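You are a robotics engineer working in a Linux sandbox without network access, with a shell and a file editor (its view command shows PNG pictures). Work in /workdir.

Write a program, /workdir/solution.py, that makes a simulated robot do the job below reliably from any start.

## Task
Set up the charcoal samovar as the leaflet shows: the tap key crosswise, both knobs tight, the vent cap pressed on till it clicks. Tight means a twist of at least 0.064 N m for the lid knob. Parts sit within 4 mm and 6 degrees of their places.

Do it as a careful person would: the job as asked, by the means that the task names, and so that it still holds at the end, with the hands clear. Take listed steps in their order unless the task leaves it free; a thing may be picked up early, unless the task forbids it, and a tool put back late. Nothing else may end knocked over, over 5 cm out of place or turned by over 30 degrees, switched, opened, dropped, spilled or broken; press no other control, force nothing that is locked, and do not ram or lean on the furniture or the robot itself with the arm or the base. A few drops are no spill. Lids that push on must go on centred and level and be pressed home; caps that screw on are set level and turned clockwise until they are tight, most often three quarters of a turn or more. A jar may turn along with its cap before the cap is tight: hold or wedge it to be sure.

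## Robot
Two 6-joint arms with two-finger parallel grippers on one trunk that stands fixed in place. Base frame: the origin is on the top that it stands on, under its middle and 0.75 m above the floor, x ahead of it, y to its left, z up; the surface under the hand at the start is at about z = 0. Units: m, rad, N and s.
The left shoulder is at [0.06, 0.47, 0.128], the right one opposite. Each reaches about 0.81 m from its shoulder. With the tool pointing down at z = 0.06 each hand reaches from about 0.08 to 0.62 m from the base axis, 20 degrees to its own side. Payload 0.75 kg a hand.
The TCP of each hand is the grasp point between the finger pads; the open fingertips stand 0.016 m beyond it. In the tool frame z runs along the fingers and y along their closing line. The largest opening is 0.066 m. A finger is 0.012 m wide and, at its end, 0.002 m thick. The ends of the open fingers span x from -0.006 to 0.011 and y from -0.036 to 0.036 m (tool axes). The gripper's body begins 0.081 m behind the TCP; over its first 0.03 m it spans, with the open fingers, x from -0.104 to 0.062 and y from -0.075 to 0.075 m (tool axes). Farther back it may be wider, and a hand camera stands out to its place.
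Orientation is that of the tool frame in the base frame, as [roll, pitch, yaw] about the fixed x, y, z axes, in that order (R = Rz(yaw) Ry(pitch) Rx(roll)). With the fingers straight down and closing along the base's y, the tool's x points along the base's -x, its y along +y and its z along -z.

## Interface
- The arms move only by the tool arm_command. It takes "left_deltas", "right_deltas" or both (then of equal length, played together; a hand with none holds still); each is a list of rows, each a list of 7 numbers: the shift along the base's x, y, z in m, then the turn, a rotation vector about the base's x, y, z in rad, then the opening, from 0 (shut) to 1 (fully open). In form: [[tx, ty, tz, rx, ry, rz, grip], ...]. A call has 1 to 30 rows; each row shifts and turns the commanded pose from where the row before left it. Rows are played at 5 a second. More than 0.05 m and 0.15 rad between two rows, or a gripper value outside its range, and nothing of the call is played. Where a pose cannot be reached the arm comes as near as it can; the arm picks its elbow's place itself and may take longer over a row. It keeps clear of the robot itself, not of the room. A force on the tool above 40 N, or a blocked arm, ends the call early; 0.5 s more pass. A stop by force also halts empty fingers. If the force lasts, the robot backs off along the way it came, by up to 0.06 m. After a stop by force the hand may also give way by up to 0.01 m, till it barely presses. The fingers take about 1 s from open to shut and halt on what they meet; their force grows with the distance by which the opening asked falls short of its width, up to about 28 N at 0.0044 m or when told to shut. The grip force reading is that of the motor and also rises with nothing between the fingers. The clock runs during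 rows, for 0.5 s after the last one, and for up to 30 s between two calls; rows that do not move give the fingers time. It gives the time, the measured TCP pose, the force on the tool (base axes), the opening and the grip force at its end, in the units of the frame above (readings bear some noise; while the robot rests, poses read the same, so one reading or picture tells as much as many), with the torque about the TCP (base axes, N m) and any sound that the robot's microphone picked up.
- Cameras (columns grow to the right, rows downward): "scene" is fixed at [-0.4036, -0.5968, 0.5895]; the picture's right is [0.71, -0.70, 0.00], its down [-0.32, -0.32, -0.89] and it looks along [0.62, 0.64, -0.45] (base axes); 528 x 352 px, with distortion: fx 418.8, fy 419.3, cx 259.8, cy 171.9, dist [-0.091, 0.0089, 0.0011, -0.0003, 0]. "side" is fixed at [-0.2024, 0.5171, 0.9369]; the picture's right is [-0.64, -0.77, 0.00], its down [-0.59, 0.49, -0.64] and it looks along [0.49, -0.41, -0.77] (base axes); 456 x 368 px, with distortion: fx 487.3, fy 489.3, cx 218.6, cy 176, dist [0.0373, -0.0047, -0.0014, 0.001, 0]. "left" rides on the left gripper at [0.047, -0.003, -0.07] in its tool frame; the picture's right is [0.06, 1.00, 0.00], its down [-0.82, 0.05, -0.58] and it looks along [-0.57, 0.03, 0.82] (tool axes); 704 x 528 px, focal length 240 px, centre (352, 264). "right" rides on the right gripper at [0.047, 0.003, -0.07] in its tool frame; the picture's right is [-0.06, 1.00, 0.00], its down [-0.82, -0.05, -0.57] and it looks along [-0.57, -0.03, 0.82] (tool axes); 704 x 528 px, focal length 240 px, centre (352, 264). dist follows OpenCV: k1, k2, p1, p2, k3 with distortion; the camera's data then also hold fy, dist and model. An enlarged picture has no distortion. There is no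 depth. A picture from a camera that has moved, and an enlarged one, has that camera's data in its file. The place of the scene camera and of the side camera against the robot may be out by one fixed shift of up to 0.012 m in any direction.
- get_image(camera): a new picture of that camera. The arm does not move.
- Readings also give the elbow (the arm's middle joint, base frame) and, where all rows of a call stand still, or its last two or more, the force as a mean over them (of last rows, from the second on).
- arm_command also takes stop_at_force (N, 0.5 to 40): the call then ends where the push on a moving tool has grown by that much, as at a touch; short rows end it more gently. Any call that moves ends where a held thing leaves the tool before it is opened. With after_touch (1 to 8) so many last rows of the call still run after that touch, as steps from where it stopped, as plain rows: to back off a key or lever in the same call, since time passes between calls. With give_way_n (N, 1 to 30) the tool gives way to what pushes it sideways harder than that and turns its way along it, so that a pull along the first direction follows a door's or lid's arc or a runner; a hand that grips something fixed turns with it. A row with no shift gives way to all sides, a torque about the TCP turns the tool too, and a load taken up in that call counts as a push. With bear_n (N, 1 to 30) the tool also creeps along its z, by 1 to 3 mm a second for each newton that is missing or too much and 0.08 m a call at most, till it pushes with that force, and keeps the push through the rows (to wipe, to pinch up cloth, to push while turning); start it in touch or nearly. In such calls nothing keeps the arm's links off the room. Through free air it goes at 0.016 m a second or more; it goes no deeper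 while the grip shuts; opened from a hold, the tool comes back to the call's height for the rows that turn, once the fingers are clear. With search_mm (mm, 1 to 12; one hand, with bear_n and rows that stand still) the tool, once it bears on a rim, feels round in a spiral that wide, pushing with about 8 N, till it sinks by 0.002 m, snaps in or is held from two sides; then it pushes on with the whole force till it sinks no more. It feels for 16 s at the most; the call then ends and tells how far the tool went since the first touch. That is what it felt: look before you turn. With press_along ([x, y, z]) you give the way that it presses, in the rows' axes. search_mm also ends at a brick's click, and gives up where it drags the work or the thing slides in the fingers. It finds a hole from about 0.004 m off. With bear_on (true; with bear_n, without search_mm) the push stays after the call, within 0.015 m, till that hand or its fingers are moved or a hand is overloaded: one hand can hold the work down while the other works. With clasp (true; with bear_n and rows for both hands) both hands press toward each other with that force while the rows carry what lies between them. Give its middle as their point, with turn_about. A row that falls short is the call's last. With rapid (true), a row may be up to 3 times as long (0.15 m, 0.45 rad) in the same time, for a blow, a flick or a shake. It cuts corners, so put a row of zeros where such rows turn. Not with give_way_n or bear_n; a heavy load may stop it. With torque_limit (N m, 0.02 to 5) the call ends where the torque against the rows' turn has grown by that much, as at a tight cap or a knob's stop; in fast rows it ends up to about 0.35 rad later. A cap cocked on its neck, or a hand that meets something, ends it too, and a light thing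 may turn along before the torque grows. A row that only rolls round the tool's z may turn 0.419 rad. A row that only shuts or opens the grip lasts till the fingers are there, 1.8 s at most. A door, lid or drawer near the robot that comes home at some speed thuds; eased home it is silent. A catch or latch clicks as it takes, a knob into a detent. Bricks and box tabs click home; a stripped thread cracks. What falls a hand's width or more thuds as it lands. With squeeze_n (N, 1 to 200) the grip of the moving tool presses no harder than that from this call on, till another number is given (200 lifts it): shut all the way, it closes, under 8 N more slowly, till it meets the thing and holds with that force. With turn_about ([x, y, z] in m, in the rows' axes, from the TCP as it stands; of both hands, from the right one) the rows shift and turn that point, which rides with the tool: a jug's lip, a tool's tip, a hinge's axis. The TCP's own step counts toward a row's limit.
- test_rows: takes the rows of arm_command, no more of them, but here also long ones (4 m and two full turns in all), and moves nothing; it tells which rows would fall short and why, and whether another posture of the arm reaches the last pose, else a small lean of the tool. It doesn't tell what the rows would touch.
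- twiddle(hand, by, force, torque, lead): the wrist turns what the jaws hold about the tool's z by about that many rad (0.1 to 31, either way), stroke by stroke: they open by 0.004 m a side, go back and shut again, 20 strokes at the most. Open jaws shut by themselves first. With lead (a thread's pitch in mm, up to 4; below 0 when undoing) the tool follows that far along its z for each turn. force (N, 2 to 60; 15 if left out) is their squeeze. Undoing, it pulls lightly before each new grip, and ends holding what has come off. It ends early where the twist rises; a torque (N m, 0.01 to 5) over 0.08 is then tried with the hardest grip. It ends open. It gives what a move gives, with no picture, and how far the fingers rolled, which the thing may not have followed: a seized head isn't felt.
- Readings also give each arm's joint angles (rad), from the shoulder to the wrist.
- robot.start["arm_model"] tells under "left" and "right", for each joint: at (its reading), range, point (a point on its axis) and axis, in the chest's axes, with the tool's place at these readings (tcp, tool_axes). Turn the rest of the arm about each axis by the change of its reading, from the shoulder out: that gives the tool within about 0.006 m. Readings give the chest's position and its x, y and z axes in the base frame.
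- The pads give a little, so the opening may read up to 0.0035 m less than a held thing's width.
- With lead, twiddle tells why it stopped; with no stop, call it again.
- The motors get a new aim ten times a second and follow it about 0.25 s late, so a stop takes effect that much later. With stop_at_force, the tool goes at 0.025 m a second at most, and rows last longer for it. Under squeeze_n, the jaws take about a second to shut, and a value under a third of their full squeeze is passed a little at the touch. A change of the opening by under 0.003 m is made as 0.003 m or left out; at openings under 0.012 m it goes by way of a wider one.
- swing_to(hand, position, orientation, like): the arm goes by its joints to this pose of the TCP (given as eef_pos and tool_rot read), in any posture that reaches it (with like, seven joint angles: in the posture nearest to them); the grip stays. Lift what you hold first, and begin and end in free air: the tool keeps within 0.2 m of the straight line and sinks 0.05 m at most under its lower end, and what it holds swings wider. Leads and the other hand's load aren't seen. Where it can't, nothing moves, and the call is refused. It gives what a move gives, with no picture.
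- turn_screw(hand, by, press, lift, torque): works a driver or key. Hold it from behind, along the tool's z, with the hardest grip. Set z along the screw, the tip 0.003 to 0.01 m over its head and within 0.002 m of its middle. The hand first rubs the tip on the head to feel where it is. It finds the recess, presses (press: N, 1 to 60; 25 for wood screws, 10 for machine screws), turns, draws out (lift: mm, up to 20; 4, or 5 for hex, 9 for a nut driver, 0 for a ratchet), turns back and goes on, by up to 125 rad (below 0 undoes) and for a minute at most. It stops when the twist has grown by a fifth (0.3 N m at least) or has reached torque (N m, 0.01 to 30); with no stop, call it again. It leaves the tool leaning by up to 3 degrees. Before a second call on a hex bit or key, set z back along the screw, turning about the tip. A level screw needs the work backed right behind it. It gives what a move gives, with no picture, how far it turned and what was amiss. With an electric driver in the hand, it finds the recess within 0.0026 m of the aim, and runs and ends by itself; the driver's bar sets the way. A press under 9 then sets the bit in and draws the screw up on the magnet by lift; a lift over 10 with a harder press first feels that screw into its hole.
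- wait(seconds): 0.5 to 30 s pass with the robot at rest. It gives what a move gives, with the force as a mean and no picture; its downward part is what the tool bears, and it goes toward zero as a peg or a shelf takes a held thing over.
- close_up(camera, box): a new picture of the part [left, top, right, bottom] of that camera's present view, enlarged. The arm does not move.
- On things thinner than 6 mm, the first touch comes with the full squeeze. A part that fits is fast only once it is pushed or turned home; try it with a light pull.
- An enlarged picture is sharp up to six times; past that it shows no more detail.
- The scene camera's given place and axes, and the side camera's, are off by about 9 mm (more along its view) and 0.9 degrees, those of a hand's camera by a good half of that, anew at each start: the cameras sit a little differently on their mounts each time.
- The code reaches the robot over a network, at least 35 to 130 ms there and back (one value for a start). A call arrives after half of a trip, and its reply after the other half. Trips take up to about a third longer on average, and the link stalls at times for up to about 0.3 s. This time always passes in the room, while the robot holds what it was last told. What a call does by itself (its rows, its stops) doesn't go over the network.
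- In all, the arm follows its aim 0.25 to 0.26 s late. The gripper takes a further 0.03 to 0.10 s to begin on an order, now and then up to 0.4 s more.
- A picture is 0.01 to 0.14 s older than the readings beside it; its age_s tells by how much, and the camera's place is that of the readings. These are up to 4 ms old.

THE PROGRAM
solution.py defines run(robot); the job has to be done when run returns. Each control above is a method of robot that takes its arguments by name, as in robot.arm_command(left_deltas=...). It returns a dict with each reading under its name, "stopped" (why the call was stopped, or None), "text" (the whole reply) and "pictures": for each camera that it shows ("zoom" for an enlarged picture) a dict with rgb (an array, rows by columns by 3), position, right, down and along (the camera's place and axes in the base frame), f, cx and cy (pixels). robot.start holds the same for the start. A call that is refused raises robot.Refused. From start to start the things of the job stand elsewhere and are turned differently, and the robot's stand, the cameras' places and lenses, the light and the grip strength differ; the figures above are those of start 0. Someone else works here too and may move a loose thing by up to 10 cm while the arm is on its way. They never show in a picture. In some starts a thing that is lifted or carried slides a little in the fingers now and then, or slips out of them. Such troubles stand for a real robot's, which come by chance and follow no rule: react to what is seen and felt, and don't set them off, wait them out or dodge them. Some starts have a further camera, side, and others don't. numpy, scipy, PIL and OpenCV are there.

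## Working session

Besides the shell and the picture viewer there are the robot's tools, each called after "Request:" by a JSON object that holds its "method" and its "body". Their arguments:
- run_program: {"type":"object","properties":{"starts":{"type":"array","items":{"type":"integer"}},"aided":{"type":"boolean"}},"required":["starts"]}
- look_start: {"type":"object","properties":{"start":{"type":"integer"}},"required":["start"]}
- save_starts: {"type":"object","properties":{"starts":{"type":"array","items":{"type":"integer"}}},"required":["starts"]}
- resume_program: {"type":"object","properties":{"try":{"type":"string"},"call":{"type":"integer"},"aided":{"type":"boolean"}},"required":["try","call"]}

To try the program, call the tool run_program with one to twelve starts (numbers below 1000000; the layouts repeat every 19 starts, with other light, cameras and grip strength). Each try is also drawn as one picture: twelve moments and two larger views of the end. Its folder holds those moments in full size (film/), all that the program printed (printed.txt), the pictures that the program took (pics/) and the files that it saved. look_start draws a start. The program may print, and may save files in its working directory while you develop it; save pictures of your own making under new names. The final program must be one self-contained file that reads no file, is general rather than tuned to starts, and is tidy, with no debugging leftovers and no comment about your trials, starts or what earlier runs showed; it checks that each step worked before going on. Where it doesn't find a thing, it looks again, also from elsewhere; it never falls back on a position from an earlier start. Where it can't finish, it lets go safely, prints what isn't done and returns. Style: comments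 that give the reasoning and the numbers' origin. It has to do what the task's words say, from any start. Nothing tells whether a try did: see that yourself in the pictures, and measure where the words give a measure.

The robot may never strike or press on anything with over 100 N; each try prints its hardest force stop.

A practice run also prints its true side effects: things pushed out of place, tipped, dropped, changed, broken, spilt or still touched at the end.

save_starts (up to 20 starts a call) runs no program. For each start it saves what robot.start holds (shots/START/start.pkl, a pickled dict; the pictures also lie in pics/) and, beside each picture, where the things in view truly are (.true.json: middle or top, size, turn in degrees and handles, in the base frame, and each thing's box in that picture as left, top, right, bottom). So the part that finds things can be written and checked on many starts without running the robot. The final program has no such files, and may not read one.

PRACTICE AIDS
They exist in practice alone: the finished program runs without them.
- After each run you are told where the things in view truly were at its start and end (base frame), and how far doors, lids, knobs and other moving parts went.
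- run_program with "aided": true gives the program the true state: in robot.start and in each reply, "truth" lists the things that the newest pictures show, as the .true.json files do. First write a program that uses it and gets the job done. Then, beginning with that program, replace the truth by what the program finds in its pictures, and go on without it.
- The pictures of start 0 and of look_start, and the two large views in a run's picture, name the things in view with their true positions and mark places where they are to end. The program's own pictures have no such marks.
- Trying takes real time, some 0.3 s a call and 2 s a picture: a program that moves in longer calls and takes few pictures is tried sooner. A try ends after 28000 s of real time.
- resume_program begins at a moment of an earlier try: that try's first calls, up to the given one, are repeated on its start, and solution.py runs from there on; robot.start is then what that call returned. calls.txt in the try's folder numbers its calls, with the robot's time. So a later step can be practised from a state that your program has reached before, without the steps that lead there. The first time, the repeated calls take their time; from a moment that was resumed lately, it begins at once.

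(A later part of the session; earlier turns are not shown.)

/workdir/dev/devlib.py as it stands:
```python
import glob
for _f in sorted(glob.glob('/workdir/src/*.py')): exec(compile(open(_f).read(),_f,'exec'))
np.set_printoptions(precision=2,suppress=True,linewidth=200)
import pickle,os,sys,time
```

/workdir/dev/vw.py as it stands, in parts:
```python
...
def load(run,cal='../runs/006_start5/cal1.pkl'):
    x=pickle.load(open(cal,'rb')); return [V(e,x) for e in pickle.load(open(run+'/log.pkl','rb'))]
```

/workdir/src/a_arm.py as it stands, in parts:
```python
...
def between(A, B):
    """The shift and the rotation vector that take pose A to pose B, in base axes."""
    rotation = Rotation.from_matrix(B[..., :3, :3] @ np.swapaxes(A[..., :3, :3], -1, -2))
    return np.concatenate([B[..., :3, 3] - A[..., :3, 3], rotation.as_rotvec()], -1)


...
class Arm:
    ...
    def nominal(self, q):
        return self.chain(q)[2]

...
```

```bash
cd /workdir; cat > /tmp/a.py <<'E'
import pickle,numpy as np
np.set_printoptions(precision=1,suppress=True,linewidth=200)
log=pickle.load(open('runs/010_start5/log.pkl','rb'))
st=np.array([l[1] for l in log])*1e3; da=np.array([l[2] for l in log])*1e3; dq=np.array([l[3] for l in log])*1e3; s0=np.array([l[4] for l in log]); bias=np.array([l[5] for l in log])*1e3
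for j in range(6):
    m=(abs(da[:,j])>0)
    rev=m&(np.sign(st[:,j])*s0[:,j]<-0.5); same=m&(np.sign(st[:,j])*s0[:,j]>0.5)
    o=(dq[:,j]-st[:,j])*np.sign(st[:,j])
    print(j,'rev',rev.sum(),o[rev].mean(),o[rev].std(),'same',same.sum(),o[same].mean() if same.any() else 0,o[same].std() if same.any() else 0)
    idx=np.argsort(abs(st[:,j]))
    idx=[i for i in idx if rev[i]]
    print('  step',abs(st[idx,j])[::4]); print('  over',o[idx][::4])
    idx=[i for i in np.argsort(abs(st[:,j])) if same[i]]
    print('  same step',abs(st[idx,j])); print('  over',o[idx])
E
python3 /tmp/a.py; cat runs/010_start5/calls.txt | head -8
```

```text
0 rev 58 0.7583091972283189 2.2454722120769453 same 29 2.1864583839434824 1.7770137885991037
  step [0.7 0.9 1.4 1.6 1.7 1.9 2.2 2.5 2.8 3.  3.2 3.6 4.1 4.4 5.4]
  over [-0.2 -0.5 -0.3 -1.8 -0.8  0.4  3.9 -0.5  2.5  3.5 -1.4 -0.2  0.   0.9  0.6]
  same step [0.7 0.8 0.8 0.9 1.  1.1 1.2 1.4 1.5 1.6 1.6 1.7 1.8 1.8 1.9 2.1 2.1 2.3 2.3 2.6 2.9 3.  3.9 4.  4.4 5.1 5.6 5.8 6.4]
  over [ 1.8  1.9 -0.9  2.5  2.9  2.5  0.6  7.6  5.1  4.1  0.1 -0.8  1.8 -0.7  4.4  2.8  1.7  2.3  3.6  0.7  3.   1.2  2.   2.1  1.5  1.7  3.   1.7  3.6]
1 rev 73 2.899949536981596 3.390389490796664 same 16 2.3236183306647287 1.7408186658171914
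  step [ 0.7  0.9  1.3  2.   2.4  2.8  3.   3.2  3.4  3.7  4.   4.3  4.5  5.3  5.8  6.9  8.   9.2 12.9]
  over [-1.  -1.4  0.2  0.6  4.7 -3.4 -1.9 -0.3 -2.8 -0.3  3.6  3.4 12.8  0.1  4.3  5.8  3.5  7.7  3.9]
  same step [ 1.   1.3  1.4  1.4  1.7  1.9  2.   2.2  2.5  2.8  3.1  3.4  3.7  4.   4.8 22.3]
  over [ 2.4  2.   0.1  2.7  3.   3.9  3.4  2.8  0.2  4.6  0.5  2.9  2.2  4.3  4.2 -2. ]
2 rev 47 -0.7769993089806015 2.3371640561348364 same 47 1.4050921778136343 3.0626537924987725
  step [0.9 1.  1.3 1.5 2.  2.5 2.8 3.1 3.2 3.9 4.7 5.8]
  over [-0.8 -0.9 -2.7  0.9 -1.6  0.7  5.4 -3.8  1.5 -5.3 -1.4 -0.7]
  same step [ 0.7  0.8  0.8  0.8  0.8  0.9  0.9  1.   1.1  1.2  1.3  1.3  1.4  1.6  1.6  1.6  1.8  1.8  2.   2.   2.1  2.3  2.3  2.5  2.5  2.7  2.7  2.8  2.9  3.3  3.8  4.8  5.2  5.2  5.3  5.4  5.9  6.5  6.8
  7.4  8.5  9.1  9.7 10.3 12.7 16.5 17.1]
  over [ 1.8  4.1 -0.1  5.8  3.1 -0.6  2.  -1.6  8.7 -0.9  3.2  0.5 -0.4  1.4 -0.5  0.1  2.   2.6 -0.2  3.   2.5  2.5 -1.8  0.3 -1.3  1.2  8.4  3.8 -0.7  3.  -0.8  1.5 -0.8  3.1  3.1  2.7  1.9 -0.4  4.8
 -5.9  3.9  4.7 -5.2  6.6  2.6 -5.4 -2.3]
3 rev 80 3.9341599249393178 4.045021217666449 same 20 3.4644213246464375 3.2533872991553485
  step [ 0.8  1.   1.8  2.   2.4  3.   3.3  3.5  3.8  4.2  4.6  5.   5.2  5.5  6.3  6.6  7.   7.6  8.9 11.1]
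  over [ 5.2  4.7 13.8  5.2  7.6 -2.8 -0.6  4.8  6.6 -0.9  0.3 10.3  3.3  8.9  8.7  6.9  5.8  6.7  7.1 12.5]
  same step [ 0.8  0.9  0.9  1.   1.2  1.2  1.8  1.8  2.   2.2  2.3  2.8  2.8  4.   4.2  4.8  5.2  8.5  9.5 12. ]
  over [ 2.8  4.5  4.   6.6  6.6  5.2 -1.2 10.5  1.8 -1.8 -1.   3.3  4.2  1.8 -1.2  5.4  2.1  5.2  8.8  1.9]
4 rev 69 2.6929219673882576 4.27526430675472 same 31 3.8864173495815164 3.711827740272327
  step [ 0.7  0.9  1.1  1.8  2.   2.5  2.9  3.7  3.9  4.5  5.4  6.   7.   8.   8.6  8.9 10.3 12. ]
  over [ 3.   0.7  3.7 -2.1 -2.9  0.7  2.1  4.1 -0.4 -2.3  4.5  9.  -8.4 -3.2  8.6 -2.3  4.4  7. ]
  same step [ 0.9  0.9  1.   1.   1.5  1.8  2.1  2.1  2.3  2.3  3.1  3.1  3.2  3.2  4.1  4.7  6.9  8.   8.4  9.7 10.1 11.6 12.1 12.4 13.8 14.2 15.3 16.8 16.9 17.3 19.4]
  over [ 5.4  7.1  2.6  2.9  0.3  2.  -0.6  3.8  0.3  4.   5.5 -4.1  6.6  5.2  8.9  3.2 -0.9  0.2  8.1  3.9  3.4 -0.2  5.1 10.6 -0.9  1.8  8.9 10.3  1.1  5.4 10.3]
5 rev 68 2.9861516384035003 4.81257972071993 same 25 3.306467342445822 3.9107371847164845
  step [ 0.9  1.5  1.8  2.4  2.7  3.2  3.7  4.4  4.5  4.8  5.6  6.4  7.1  7.5  8.6  9.4 11.5]
  over [ 2.7  9.9  0.3  1.3  7.5 -1.2 -0.  -2.1  2.4 -5.1  7.  -3.7  6.4 -0.9  0.9  0.3  3.6]
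  same step [ 0.9  1.   1.2  1.2  1.3  1.4  1.9  2.1  3.1  3.7  4.1  4.4  4.7  4.9  5.1  6.   6.5  6.9  7.3  8.2  9.5 11.2 13.1 13.6 14. ]
  over [ 4.8  1.8  1.2  0.8 -0.4  1.9 11.5  1.5  0.2  0.1  3.2 -3.1  1.8  0.2 13.6  0.2  2.1  3.4  0.7  3.7  8.   9.6  6.4  3.1  6.5]
1 0.8 s swing_to
2 1.6 s swing_to
3 5.1 s arm_command
4 8.7 s arm_command
5 9.5 s arm_command
6 10.4 s arm_command
7 11.3 s arm_command
8 12.2 s arm_command
```

```bash
cd /workdir; ls runs/007_start5/pics | grep png | head -50; ls runs/009_start5/pics | grep png | head -30; ls v | tail -30; cat mont.py; cat dev/cal2.py; cat dev/vw.py
```

```text
000_left.png
000_right.png
000_scene.png
000_side.png
004_left.png
005_zoom.png
009_left.png
010_zoom.png
012_left.png
013_zoom.png
017_left.png
018_zoom.png
022_left.png
023_zoom.png
027_left.png
028_zoom.png
032_left.png
033_zoom.png
037_left.png
038_zoom.png
042_left.png
043_zoom.png
046_left.png
047_zoom.png
049_left.png
050_zoom.png
053_left.png
054_zoom.png
056_left.png
057_zoom.png
062_left.png
063_zoom.png
067_left.png
068_zoom.png
073_right.png
074_zoom.png
079_right.png
080_zoom.png
083_right.png
084_zoom.png
086_right.png
087_zoom.png
090_right.png
091_zoom.png
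093_right.png
094_zoom.png
097_right.png
098_zoom.png
100_right.png
101_zoom.png
000_left.png
000_right.png
000_scene.png
000_side.png
004_zoom.png
005_zoom.png
006_left.png
008_zoom.png
009_zoom.png
011_left.png
013_zoom.png
014_zoom.png
015_left.png
018_zoom.png
019_zoom.png
020_left.png
a.png
b.png
scenes0.png
scenes1.png
import sys
from PIL import Image, ImageDraw
def mont(files,out,cols=3,scale=1.0,rot=0,label=True):
    ims=[Image.open(f).convert('RGB') if isinstance(f,str) else Image.fromarray(f) for f in files]
    if rot: ims=[i.rotate(rot) for i in ims]
    ims=[i.resize((int(i.width*scale),int(i.height*scale)),Image.LANCZOS) if scale!=1 else i for i in ims]
    w=max(i.width for i in ims);h=max(i.height for i in ims)
    rows=(len(ims)+cols-1)//cols
    W=Image.new('RGB',(w*cols,h*rows))
    for j,i in enumerate(ims):
        W.paste(i,(w*(j%cols),h*(j//cols)))
        if label: ImageDraw.Draw(W).text((w*(j%cols)+3,h*(j//cols)+3),files[j].split('/')[-1] if isinstance(files[j],str) else str(j),fill=(0,255,0))
    W.save(out)
if __name__=='__main__':
    mont(sys.argv[5:],sys.argv[1],int(sys.argv[2]),float(sys.argv[3]),int(sys.argv[4]))
from cal1 import *
N=20
def campose2(x,h,q):
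    y=x[:N] if h=='left' else x[N:2*N]
    p,R=fk(h,q+y[:6]); B=rv([y[15],y[16],0]); p=SH[h]+B@(p-SH[h])+y[12:15]; R=B@R
    return R@rv(y[6:9])@RM[h],p+R@(PM[h]+y[9:12])
if __name__=='__main__':
  for run in sys.argv[1:]:
    L=[e for e in pickle.load(open(run+'/log.pkl','rb')) if e['box'] is None]; S=pickle.load(open(run+'/sfm.pkl','rb'))
    ok=S['e']<1.5; ci,pi,uv=S['ci'][ok],S['pi'][ok],S['uv'][ok]
    A=[];B=[]
    for k in np.unique(pi):
        s=np.where(pi==k)[0]
        for a in range(len(s)):
            for b in range(max(0,a-4),a): A.append(s[a]);B.append(s[b])
    A=np.array(A);B=np.array(B)
    Q=[getq(e,'cam') for e in L]
    for mode in (0,1,2):
        sig=np.tile(np.r_[[1]*8,1e-4,[1]*3,[.02 if mode else 1e-5]*3,[.05 if mode>1 else 1e-5]*2,[1e-5]*3],2)
        def res(x):
            C=[campose2(x,e['cam'],q) for e,q in zip(L,Q)]; R=np.array([c[0] for c in C]); t=np.array([c[1] for c in C])
            ray=np.einsum('nij,nj->ni',R[ci],np.c_[uv,np.ones(len(uv))]); a,b=ray[A],ray[B]; T=t[ci[A]]-t[ci[B]]
            na=np.cross(T,b); nb=np.cross(T,a)
            ga=np.einsum('nji,nj->ni',R[ci[A]],na)[:,:2]; gb=np.einsum('nji,nj->ni',R[ci[B]],nb)[:,:2]
            return np.r_[240*(a*na).sum(1)/np.sqrt((ga**2).sum(1)+(gb**2).sum(1)),x/sig*.1]
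        c=pickle.load(open(run+'/cal.pkl','rb'))[7:]; x=np.zeros(2*N); x[:12]=c[:12]; x[N:N+12]=c[12:24]
        r=least_squares(res,x,loss='cauchy',f_scale=.4,x_scale=np.minimum(sig,.01)); x=r.x
        print(run[-6:],mode,len(A),'med',np.median(abs(r.fun)),'cost',r.cost)
        for y in(x[:N],x[N:]): print('    off',y[:6]/D,'mount',y[6:9]/D,y[9:12]*1e3,'base',y[12:15]*1e3,y[15:17]/D)
        if mode==1: pickle.dump(x,open(run+'/cal2.pkl','wb'))
import sys,pickle,numpy as np,cv2
sys.path.insert(0,'/workdir')
from cal1 import *
from mont import mont
from PIL import Image
class V:
    def __init__(s,e,x):
        h=e['cam']; p=e['pic']; s.rgb=p['rgb']; s.f=p['f']; s.c=np.array([p['cx'],p['cy']])-.5; s.e=e
        if h in('left','right'):
            q=getq(e,'cam'); s.R,s.t=campose(x,h,q); y=x[:12] if h=='left' else x[12:24]; s.tool=fk(h,q+y[:6])
        else: s.R,s.t=cam(p)
    def pr(s,P):
        c=(np.asarray(P,float)-s.t)@s.R; return s.c+s.f*c[...,:2]/np.maximum(c[...,2:],1e-4)
    def ray(s,uv):
        d=np.r_[(np.array(uv)-s.c)/s.f,1]; return s.R@d/np.linalg.norm(d)
    def warp(s,o,a,b,ra,rb,res=.0002,grid=.01):
        u=np.arange(ra[0],ra[1],res); v=np.arange(rb[1],rb[0],-res)
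        P=np.array(o)+u[None,:,None]*np.array(a)+v[:,None,None]*np.array(b); uv=s.pr(P).astype(np.float32)
        im=cv2.remap(s.rgb,uv[...,0],uv[...,1],cv2.INTER_CUBIC)
        if grid:
            ov=im.copy()
            for g in np.arange(np.ceil(ra[0]/grid),ra[1]/grid)*grid:
                k=int(round((g-ra[0])/res)); cv2.line(ov,(k,0),(k,len(v)),(0,255,255),1); cv2.putText(im,'%d'%round(g*1e3),(k+1,10),0,.35,(0,255,0))
            for g in np.arange(np.ceil(rb[0]/grid),rb[1]/grid)*grid:
                k=int(round((rb[1]-g)/res)); cv2.line(ov,(0,k),(len(u),k),(0,255,255),1); cv2.putText(im,'%d'%round(g*1e3),(1,k-1),0,.35,(0,255,0))
            im=cv2.addWeighted(im,.65,ov,.35,0)
        return im
    def side(s,o,ra,rb,res=.0002,grid=.01):
        d=np.array(o)-s.t; a=np.array([d[1],-d[0],0]); return s.warp([o[0],o[1],0],a/np.linalg.norm(a),[0,0,1],ra,rb,res,grid)
    def top(s,o,r,res=.0002,grid=.01): return s.warp(o,[0,-1,0],[1,0,0],(-r,r),(-r,r),res,grid)
def load(run,cal='../runs/006_start5/cal1.pkl'):
    x=pickle.load(open(cal,'rb')); return [V(e,x) for e in pickle.load(open(run+'/log.pkl','rb'))]
```

View /workdir/start0/pics/000_scene.png

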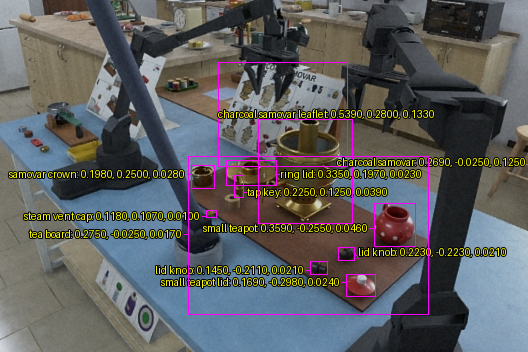

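```bash
cd /workdir; P=runs/007_start5/pics; python3 mont.py v/a.png 4 0.55 0 $P/0{05,10,13,18,23,28,33,38,43,47,50,54,57,63,68,74,80,84,87,91}_zoom.png; ls runs/006_start5/pics/*.png | head -70 | tr '\n' ' ' | sed 's#runs/006_start5/pics/##g'; cat dev/sfm.py | head -60
```

```text
000_left.png 000_right.png 000_scene.png 000_side.png 002_left.png 005_left.png 007_left.png 010_left.png 012_left.png 015_left.png 017_left.png 020_left.png 022_left.png 025_left.png 027_left.png 029_left.png 032_left.png 034_left.png 037_left.png 039_left.png 041_left.png 044_left.png 046_left.png 049_left.png 051_left.png 054_left.png 056_left.png 059_left.png 061_left.png 064_left.png 066_left.png 069_left.png 071_left.png 074_left.png 076_left.png 079_right.png 081_right.png 084_right.png 086_right.png 089_right.png 091_right.png 093_right.png 096_right.png 098_right.png 101_right.png 103_right.png 105_right.png 108_right.png 110_right.png 112_right.png 115_right.png 117_right.png 120_right.png 122_right.png 124_right.png 127_right.png 129_right.png 131_right.png 133_right.png 136_right.png 138_right.png 140_right.png 142_right.png 145_right.png 147_right.png 149_right.png import sys,pickle,cv2,numpy as np,scipy.sparse as sp,scipy.sparse.linalg as spl
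from kin import *
np.set_printoptions(precision=4,suppress=True,linewidth=200)
def cam(p): return np.c_[p['right'],p['down'],p['along']],np.array(p['position'])
def ortho(R): u,_,v=np.linalg.svd(R); return u@v
def skew(v):
    S=np.zeros(v.shape[:-1]+(3,3)); S[...,0,1]=-v[...,2];S[...,0,2]=v[...,1];S[...,1,0]=v[...,2];S[...,1,2]=-v[...,0];S[...,2,0]=-v[...,1];S[...,2,1]=v[...,0]; return S
def main(run):
    L=[e for e in pickle.load(open(run+'/log.pkl','rb')) if e['box'] is None and e['cam'] in('left','right')]
    M={}
    for h in('left','right'):
        g=np.array([e['pic']['rgb'].max(2) for e in L if e['cam']==h])
        m=(np.percentile(g,60,axis=0)<75).astype(np.uint8); M[h]=1-cv2.dilate(cv2.morphologyEx(m,cv2.MORPH_OPEN,np.ones((5,5))),np.ones((13,13)))
    sift=cv2.SIFT_create(1500,contrastThreshold=.03); K=[];De=[]
    for e in L:
        k,d=sift.detectAndCompute(cv2.cvtColor(e['pic']['rgb'],cv2.COLOR_RGB2GRAY),M[e['cam']])
        K.append((np.array([a.pt for a in k])-.25+.5-[352,264])/239.8); d=np.sqrt(d/d.sum(1,keepdims=True)); De.append(d)
    Rs=np.array([ortho(cam(e['pic'])[0]) for e in L]); ts=np.array([cam(e['pic'])[1] for e in L]); n=len(L)
    par={}
    def find(a):
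        while par.setdefault(a,a)!=a: par[a]=par[par[a]]; a=par[a]
        return a
    for i in range(n):
        for j in range(i):
            S=De[i]@De[j].T; b=S.argmax(1); s1=S.max(1); mut=S.argmax(0)[b]==np.arange(len(b)); S[np.arange(len(b)),b]=0
            ok=mut&(np.sqrt(np.maximum(1-s1,0))<.78*np.sqrt(1-S.max(1)))
            a=np.where(ok)[0]; b=b[ok]
            if len(a)<15: continue
            E,inl=cv2.findEssentialMat(K[i][a],K[j][b],np.eye(3),cv2.RANSAC,.999,.8/240)
            if E is None or inl.sum()<14: continue
            R1,R2,_=cv2.decomposeEssentialMat(E[:3]); Rp=Rs[j].T@Rs[i]
            if min(Ro.from_matrix(R@Rp.T).magnitude() for R in(R1,R2))>12*D: continue
            for u,v in zip(a[inl[:,0]>0],b[inl[:,0]>0]): par[find((i,u))]=find((j,v))
    T={}
    for a in list(par): T.setdefault(find(a),[]).append(a)
    T=[t for t in T.values() if len(t)>=3 and len({a[0] for a in t})==len(t)]
    ci=np.array([a[0] for t in T for a in t]); pi=np.array([k for k,t in enumerate(T) for a in t]); uv=np.array([K[a[0]][a[1]] for t in T for a in t])
    print(len(T),'tracks',len(ci),'obs; per cam',np.bincount(ci,minlength=n))
    # points as direction + inverse depth about centre c
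    c=ts.mean(0); ray=np.einsum('nij,nj->ni',Rs[ci],np.c_[uv,np.ones(len(uv))]); ray/=np.linalg.norm(ray,axis=1)[:,None]
    P=np.zeros((len(T),4))
    for k in range(len(T)):
        s=pi==k; A=skew(ray[s]); A=np.concatenate([A,-(A@(ts[ci[s]]-c)[:,:,None])],2).reshape(-1,4); v=np.linalg.svd(A)[2][-1]
        if ((v[:3]-v[3]*(ts[ci[s]]-c))*ray[s]).sum()<0: v=-v
        P[k]=v
    R0,t0=Rs.copy(),ts.copy(); m=len(T); f=1.
    for it,sc in enumerate([30,20,10,10,5,5,3,3,2,2,1,1,1,.7,.7,.5,.5,.5,.5,.5,.5,.5,.5,.5]):
        Xw=P[pi,:3]-P[pi,3:]*(ts[ci]-c); Xc=np.einsum('nji,nj->ni',Rs[ci],Xw); z=Xc[:,2]; bad=z<.05*np.linalg.norm(Xc,axis=1); z=np.where(bad,1,z)
        r=(f*Xc[:,:2]/z[:,None]-uv)*240; e=np.linalg.norm(r,axis=1); w=np.where(bad,0,1/np.sqrt(1+(e/sc)**2))/sc
        if it>14: w*=e<2
        Jp=np.zeros((len(z),2,3)); Jp[:,0,0]=Jp[:,1,1]=1/z; Jp[:,:,2]=-Xc[:,:2]/z[:,None]**2; Jp=240*Jp@Rs[ci].transpose(0,2,1)
        Jc=np.concatenate([Jp@skew(Xw),-Jp*P[pi,3,None,None]],2); JP=np.concatenate([Jp,-(Jp@(ts[ci]-c)[:,:,None])],2)
        J=np.concatenate([Jc,JP],2)*w[:,None,None]; cols=np.c_[ci[:,None]*6+np.arange(6),6*n+pi[:,None]*4+np.arange(4)]
        J=sp.csr_matrix((J.ravel(),np.repeat(cols[:,None],2,1).ravel(),np.arange(0,J.size+1,10)),shape=(2*len(z),6*n+4*m))
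        pw=np.tile([1/.15]*3+[1/.05]*3,n); pr=np.c_[Ro.from_matrix(Rs@R0.transpose(0,2,1)).as_rotvec(),ts-t0].ravel()
        H=J.T@J+sp.diags(np.r_[pw**2,np.full(4*m,1.)]); g=J.T@(r*w[:,None]).ravel(); g[:6*n]+=pw**2*pr
        d=-spl.spsolve(H.tocsc(),g); dc=d[:6*n].reshape(n,6); Rs=Ro.from_rotvec(dc[:,:3]).as_matrix()@Rs; ts=ts+dc[:,3:]; P+=d[6*n:].reshape(m,4); P/=np.linalg.norm(P,axis=1)[:,None]
    print('median err',np.median(e),'inl',(e<1).mean()); good=np.bincount(ci[e<1],minlength=n); print(good)
    pickle.dump(dict(R=Rs,t=ts,P=P,c=c,good=good,ci=ci,pi=pi,uv=uv,e=e),open(run+'/sfm.pkl','wb'))
    for i in range(0,n,3): print(L[i]['cam'][0],good[i],Ro.from_matrix(Rs[i]@R0[i].T).as_rotvec()/D,(ts[i]-t0[i])*1e3)
```

View /workdir/v/a.png

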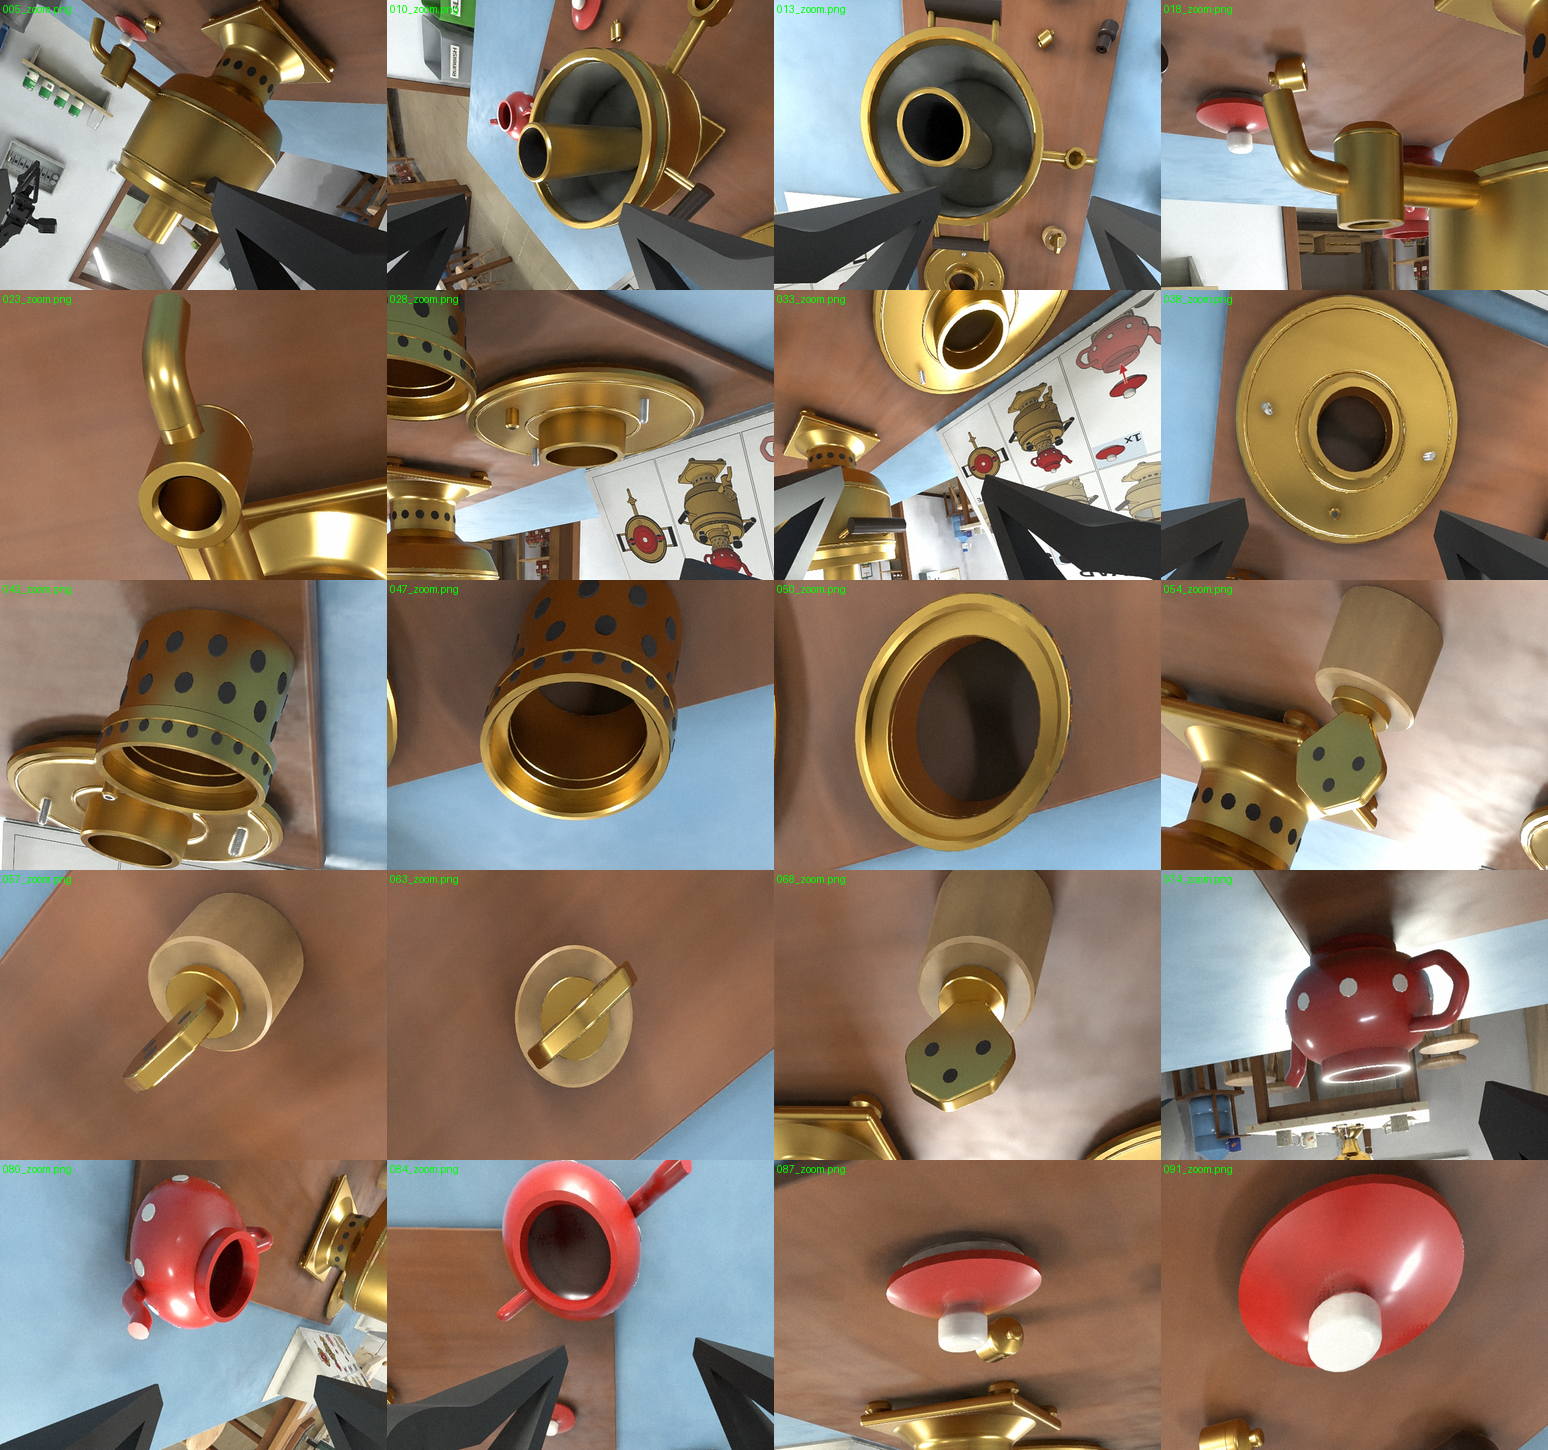

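```bash
cd /workdir; cat > /tmp/a.py <<'E'
import sys; sys.path.insert(0,'/workdir/dev')
from devlib import *
L=pickle.load(open('runs/007_start5/log.pkl','rb')); e=L[1]; print(len(L),{k:(type(v).__name__) for k,v in e.items()}); print({k:v for k,v in e['pic'].items() if k!='rgb'}); print(e['box'])
print([k for k in e.get('r',{})] if 'r' in e else '')
for s in range(0,19,3):
    st=pickle.load(open(f'shots/{s}/start.pkl','rb'))
    for n in('left','right'):
        a=Arm(n,st); p=st['pictures'][n]; C=np.eye(4); C[:3]=np.c_[p['right'],p['down'],p['along'],p['position']]
        d=between(a.CAMERA[n],inv(a.nominal(a.q))@C); print(s,n,d*1e3,p['f'],p['cx'],a.shoulder*1e3)
E
python3 /tmp/a.py; sed -n 1,25p dev/cal1.py; cd dev; python3 cal2.py ../runs/006_start5 ../runs/006_start7
```

```text
58 {'name': 'str', 'cam': 'str', 'box': 'list', 'pic': 'dict', 'read': 'dict', 'truth': 'list'}
{'position': array([0.19, 0.29, 0.17]), 'right': array([ 0.78,  0.23, -0.58]), 'down': array([0.4 , 0.53, 0.75]), 'along': array([ 0.48, -0.82,  0.32]), 'f': 557.7, 'cx': 221.7, 'cy': 455.9, 'age_s': 0.029}
[np.float64(256.68845769719235), np.float64(68.2554985429303), np.float64(559.3635769374432), np.float64(295.2618379731185)]

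0 left [-0.23 -0.27 -0.15 -0.9  -1.41  1.62] 239.8 352.0 [ 60.  469.9 128. ]
0 right [-0.66  0.59  0.02 -0.89 -0.6   2.07] 239.8 352.0 [  60.  -470.1  128. ]
3 left [-0.41 -0.38  0.21  1.15 -1.56  0.18] 239.8 352.0 [ 60.  469.9 128.2]
3 right [-0.84  0.08 -0.05  0.77 -1.56 -0.27] 239.8 352.0 [  60.  -470.1  128.2]
6 left [ 0.04  0.24  0.14  0.61 -0.75 -0.46] 239.8 352.0 [ 60.  470.1 128. ]
6 right [ 0.55  0.37  0.06 -0.41  0.86 -0.7 ] 239.8 352.0 [  60.  -469.9  128. ]
9 left [-0.23 -0.49  0.03  0.71 -0.08 -0.87] 239.8 352.0 [ 60.  470.  127.9]
9 right [-0.79 -0.68  0.05  0.69  0.4  -0.96] 239.8 352.0 [  60.  -470.   127.9]
12 left [-0.14 -0.35 -0.07  0.88  0.89 -0.07] 239.8 352.0 [ 60.1 470.1 128. ]
12 right [-0.47  0.16  0.24 -0.16  1.91 -0.89] 239.8 352.0 [  60.1 -469.9  128. ]
15 left [-0.35 -0.22  0.09 -1.24  0.78 -2.21] 239.8 352.0 [ 60.  470.  127.9]
15 right [-0.19  0.62 -0.41 -1.62  1.19 -2.52] 239.8 352.0 [  60.  -470.   127.9]
18 left [ 0.35 -0.23 -0.02 -0.22  0.44 -0.22] 239.8 352.0 [ 59.9 470.1 128.1]
18 right [ 0.   -1.02  0.15 -0.4   0.82 -1.19] 239.8 352.0 [  59.9 -469.9  128.1]
import sys,pickle,numpy as np,cv2,time,os
from kin import *
from sfm import cam,ortho,skew
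from scipy.optimize import least_squares
np.set_printoptions(precision=3,suppress=True,linewidth=200)
def rv(v): return Ro.from_rotvec(v).as_matrix()
RM={'left':rv([-.4908,-.4618,1.4599]),'right':rv([-.4695,-.4983,1.5747])}; PM={'left':np.array([.0473,-.0028,-.07]),'right':np.array([.0473,.003,-.0704])}
def getq(e,src):
    h=e['cam']; r=e['read']
    if src=='cam': Rc,pc=cam(e['pic']); R=ortho(Rc)@RM[h].T; return ik(h,pc-R@PM[h],R,lim=False)
    if src=='eef': return ik(h,np.array(r[h+'_eef_pos']),Ro.from_euler('xyz',r[h+'_tool_rot']).as_matrix())
    if src=='joint': return q6(r[h+'_joint angles'])
    return (getq(e,'cam')+getq(e,'eef'))/2
def campose(x,h,q):
    y=x[:12] if h=='left' else x[12:24]
    p,R=fk(h,q+y[:6]); return R@rv(y[6:9])@RM[h],p+R@(PM[h]+y[9:])
if __name__=='__main__':
  for run in sys.argv[1:]:
    L=[e for e in pickle.load(open(run+'/log.pkl','rb')) if e['box'] is None]; S=pickle.load(open(run+'/sfm.pkl','rb'))
    ok=S['e']<1.5; ci,pi,uv=S['ci'][ok],S['pi'][ok],S['uv'][ok]
    A=[];B=[]
    for k in np.unique(pi):
        s=np.where(pi==k)[0]
        for a in range(len(s)):
            for b in range(max(0,a-4),a): A.append(s[a]);B.append(s[b])
start5 0 19219 med 0.2558951321021526 cost 898.7424537311286
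    off [ 1.091  0.131  0.055 -3.617 -2.11  -3.989] mount [-0.298 -0.109  0.   ] [-2.958  2.581 -4.52 ] base [-0.     0.006  0.001] [ 0.199 -0.001]
    off [-0.039  0.044  0.058  0.817 -2.914  0.763] mount [0.24  0.098 0.   ] [ 3.666 -2.595 -2.873] base [ 0.    -0.006 -0.001] [-0.097  0.001]
start5 1 19219 med 0.2547524865549875 cost 896.8339120826747
    off [-15.617   0.162   0.05   -3.613  -2.114  -3.987] mount [-0.294 -0.102  0.   ] [-3.006  2.593 -4.533] base [-26.151 -19.612   0.542] [ 0.303 -0.   ]
    off [16.711  0.035  0.06   0.815 -2.915  0.76 ] mount [ 0.24   0.094 -0.   ] [ 3.688 -2.605 -2.823] base [244.698  19.612  -0.542] [-0.  0.]
start5 2 19219 med 0.2545134781395755 cost 895.8396323300941
    off [ 1.12   0.165  0.05  -3.613 -2.114 -3.987] mount [-0.294 -0.101  0.   ] [-3.011  2.594 -4.535] base [ 0.008  0.314 -0.288] [ 0.191 -0.047]
    off [-0.025  0.035  0.06   0.815 -2.915  0.76 ] mount [ 0.241  0.094 -0.   ] [ 3.69  -2.606 -2.819] base [-0.008 -0.314  0.288] [-0.099  0.047]
start7 0 18591 med 0.21716799922459706 cost 716.0263711298734
    off [-1.535  0.251 -0.403  3.505  1.893 -1.241] mount [-0.27  -0.261  0.   ] [ 3.399 -0.341 -2.996] base [0.    0.    0.015] [-0.204 -0.121]
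    off [ 1.114 -0.    -0.058 -1.809 -0.84  -1.509] mount [-0.281 -0.406 -0.   ] [-4.174  2.511  1.892] base [-0.    -3.276 -0.015] [-0.001  0.   ]
start7 1 18591 med 0.21662835186987642 cost 715.032622655494
    off [-0.522  0.249 -0.399  3.505  1.89  -1.242] mount [-0.269 -0.261  0.   ] [ 3.396 -0.337 -2.976] base [8.352 1.499 0.224] [-0.195 -0.11 ]
    off [ 0.09  -0.004 -0.067 -1.809 -0.835 -1.509] mount [-0.282 -0.405 -0.   ] [-4.176  2.49   1.794] base [-8.352 -1.499 -0.224] [0. 0.]
start7 2 18591 med 0.21665559003352144 cost 713.6990885797101
    off [-1.535  0.25  -0.4    3.505  1.89  -1.242] mount [-0.269 -0.261 -0.   ] [ 3.394 -0.339 -2.976] base [0.011 1.575 0.425] [-0.168 -0.06 ]
    off [ 1.104 -0.004 -0.067 -1.809 -0.834 -1.509] mount [-0.282 -0.405 -0.   ] [-4.174  2.491  1.797] base [-0.011 -1.575 -0.425] [0.025 0.056]
```

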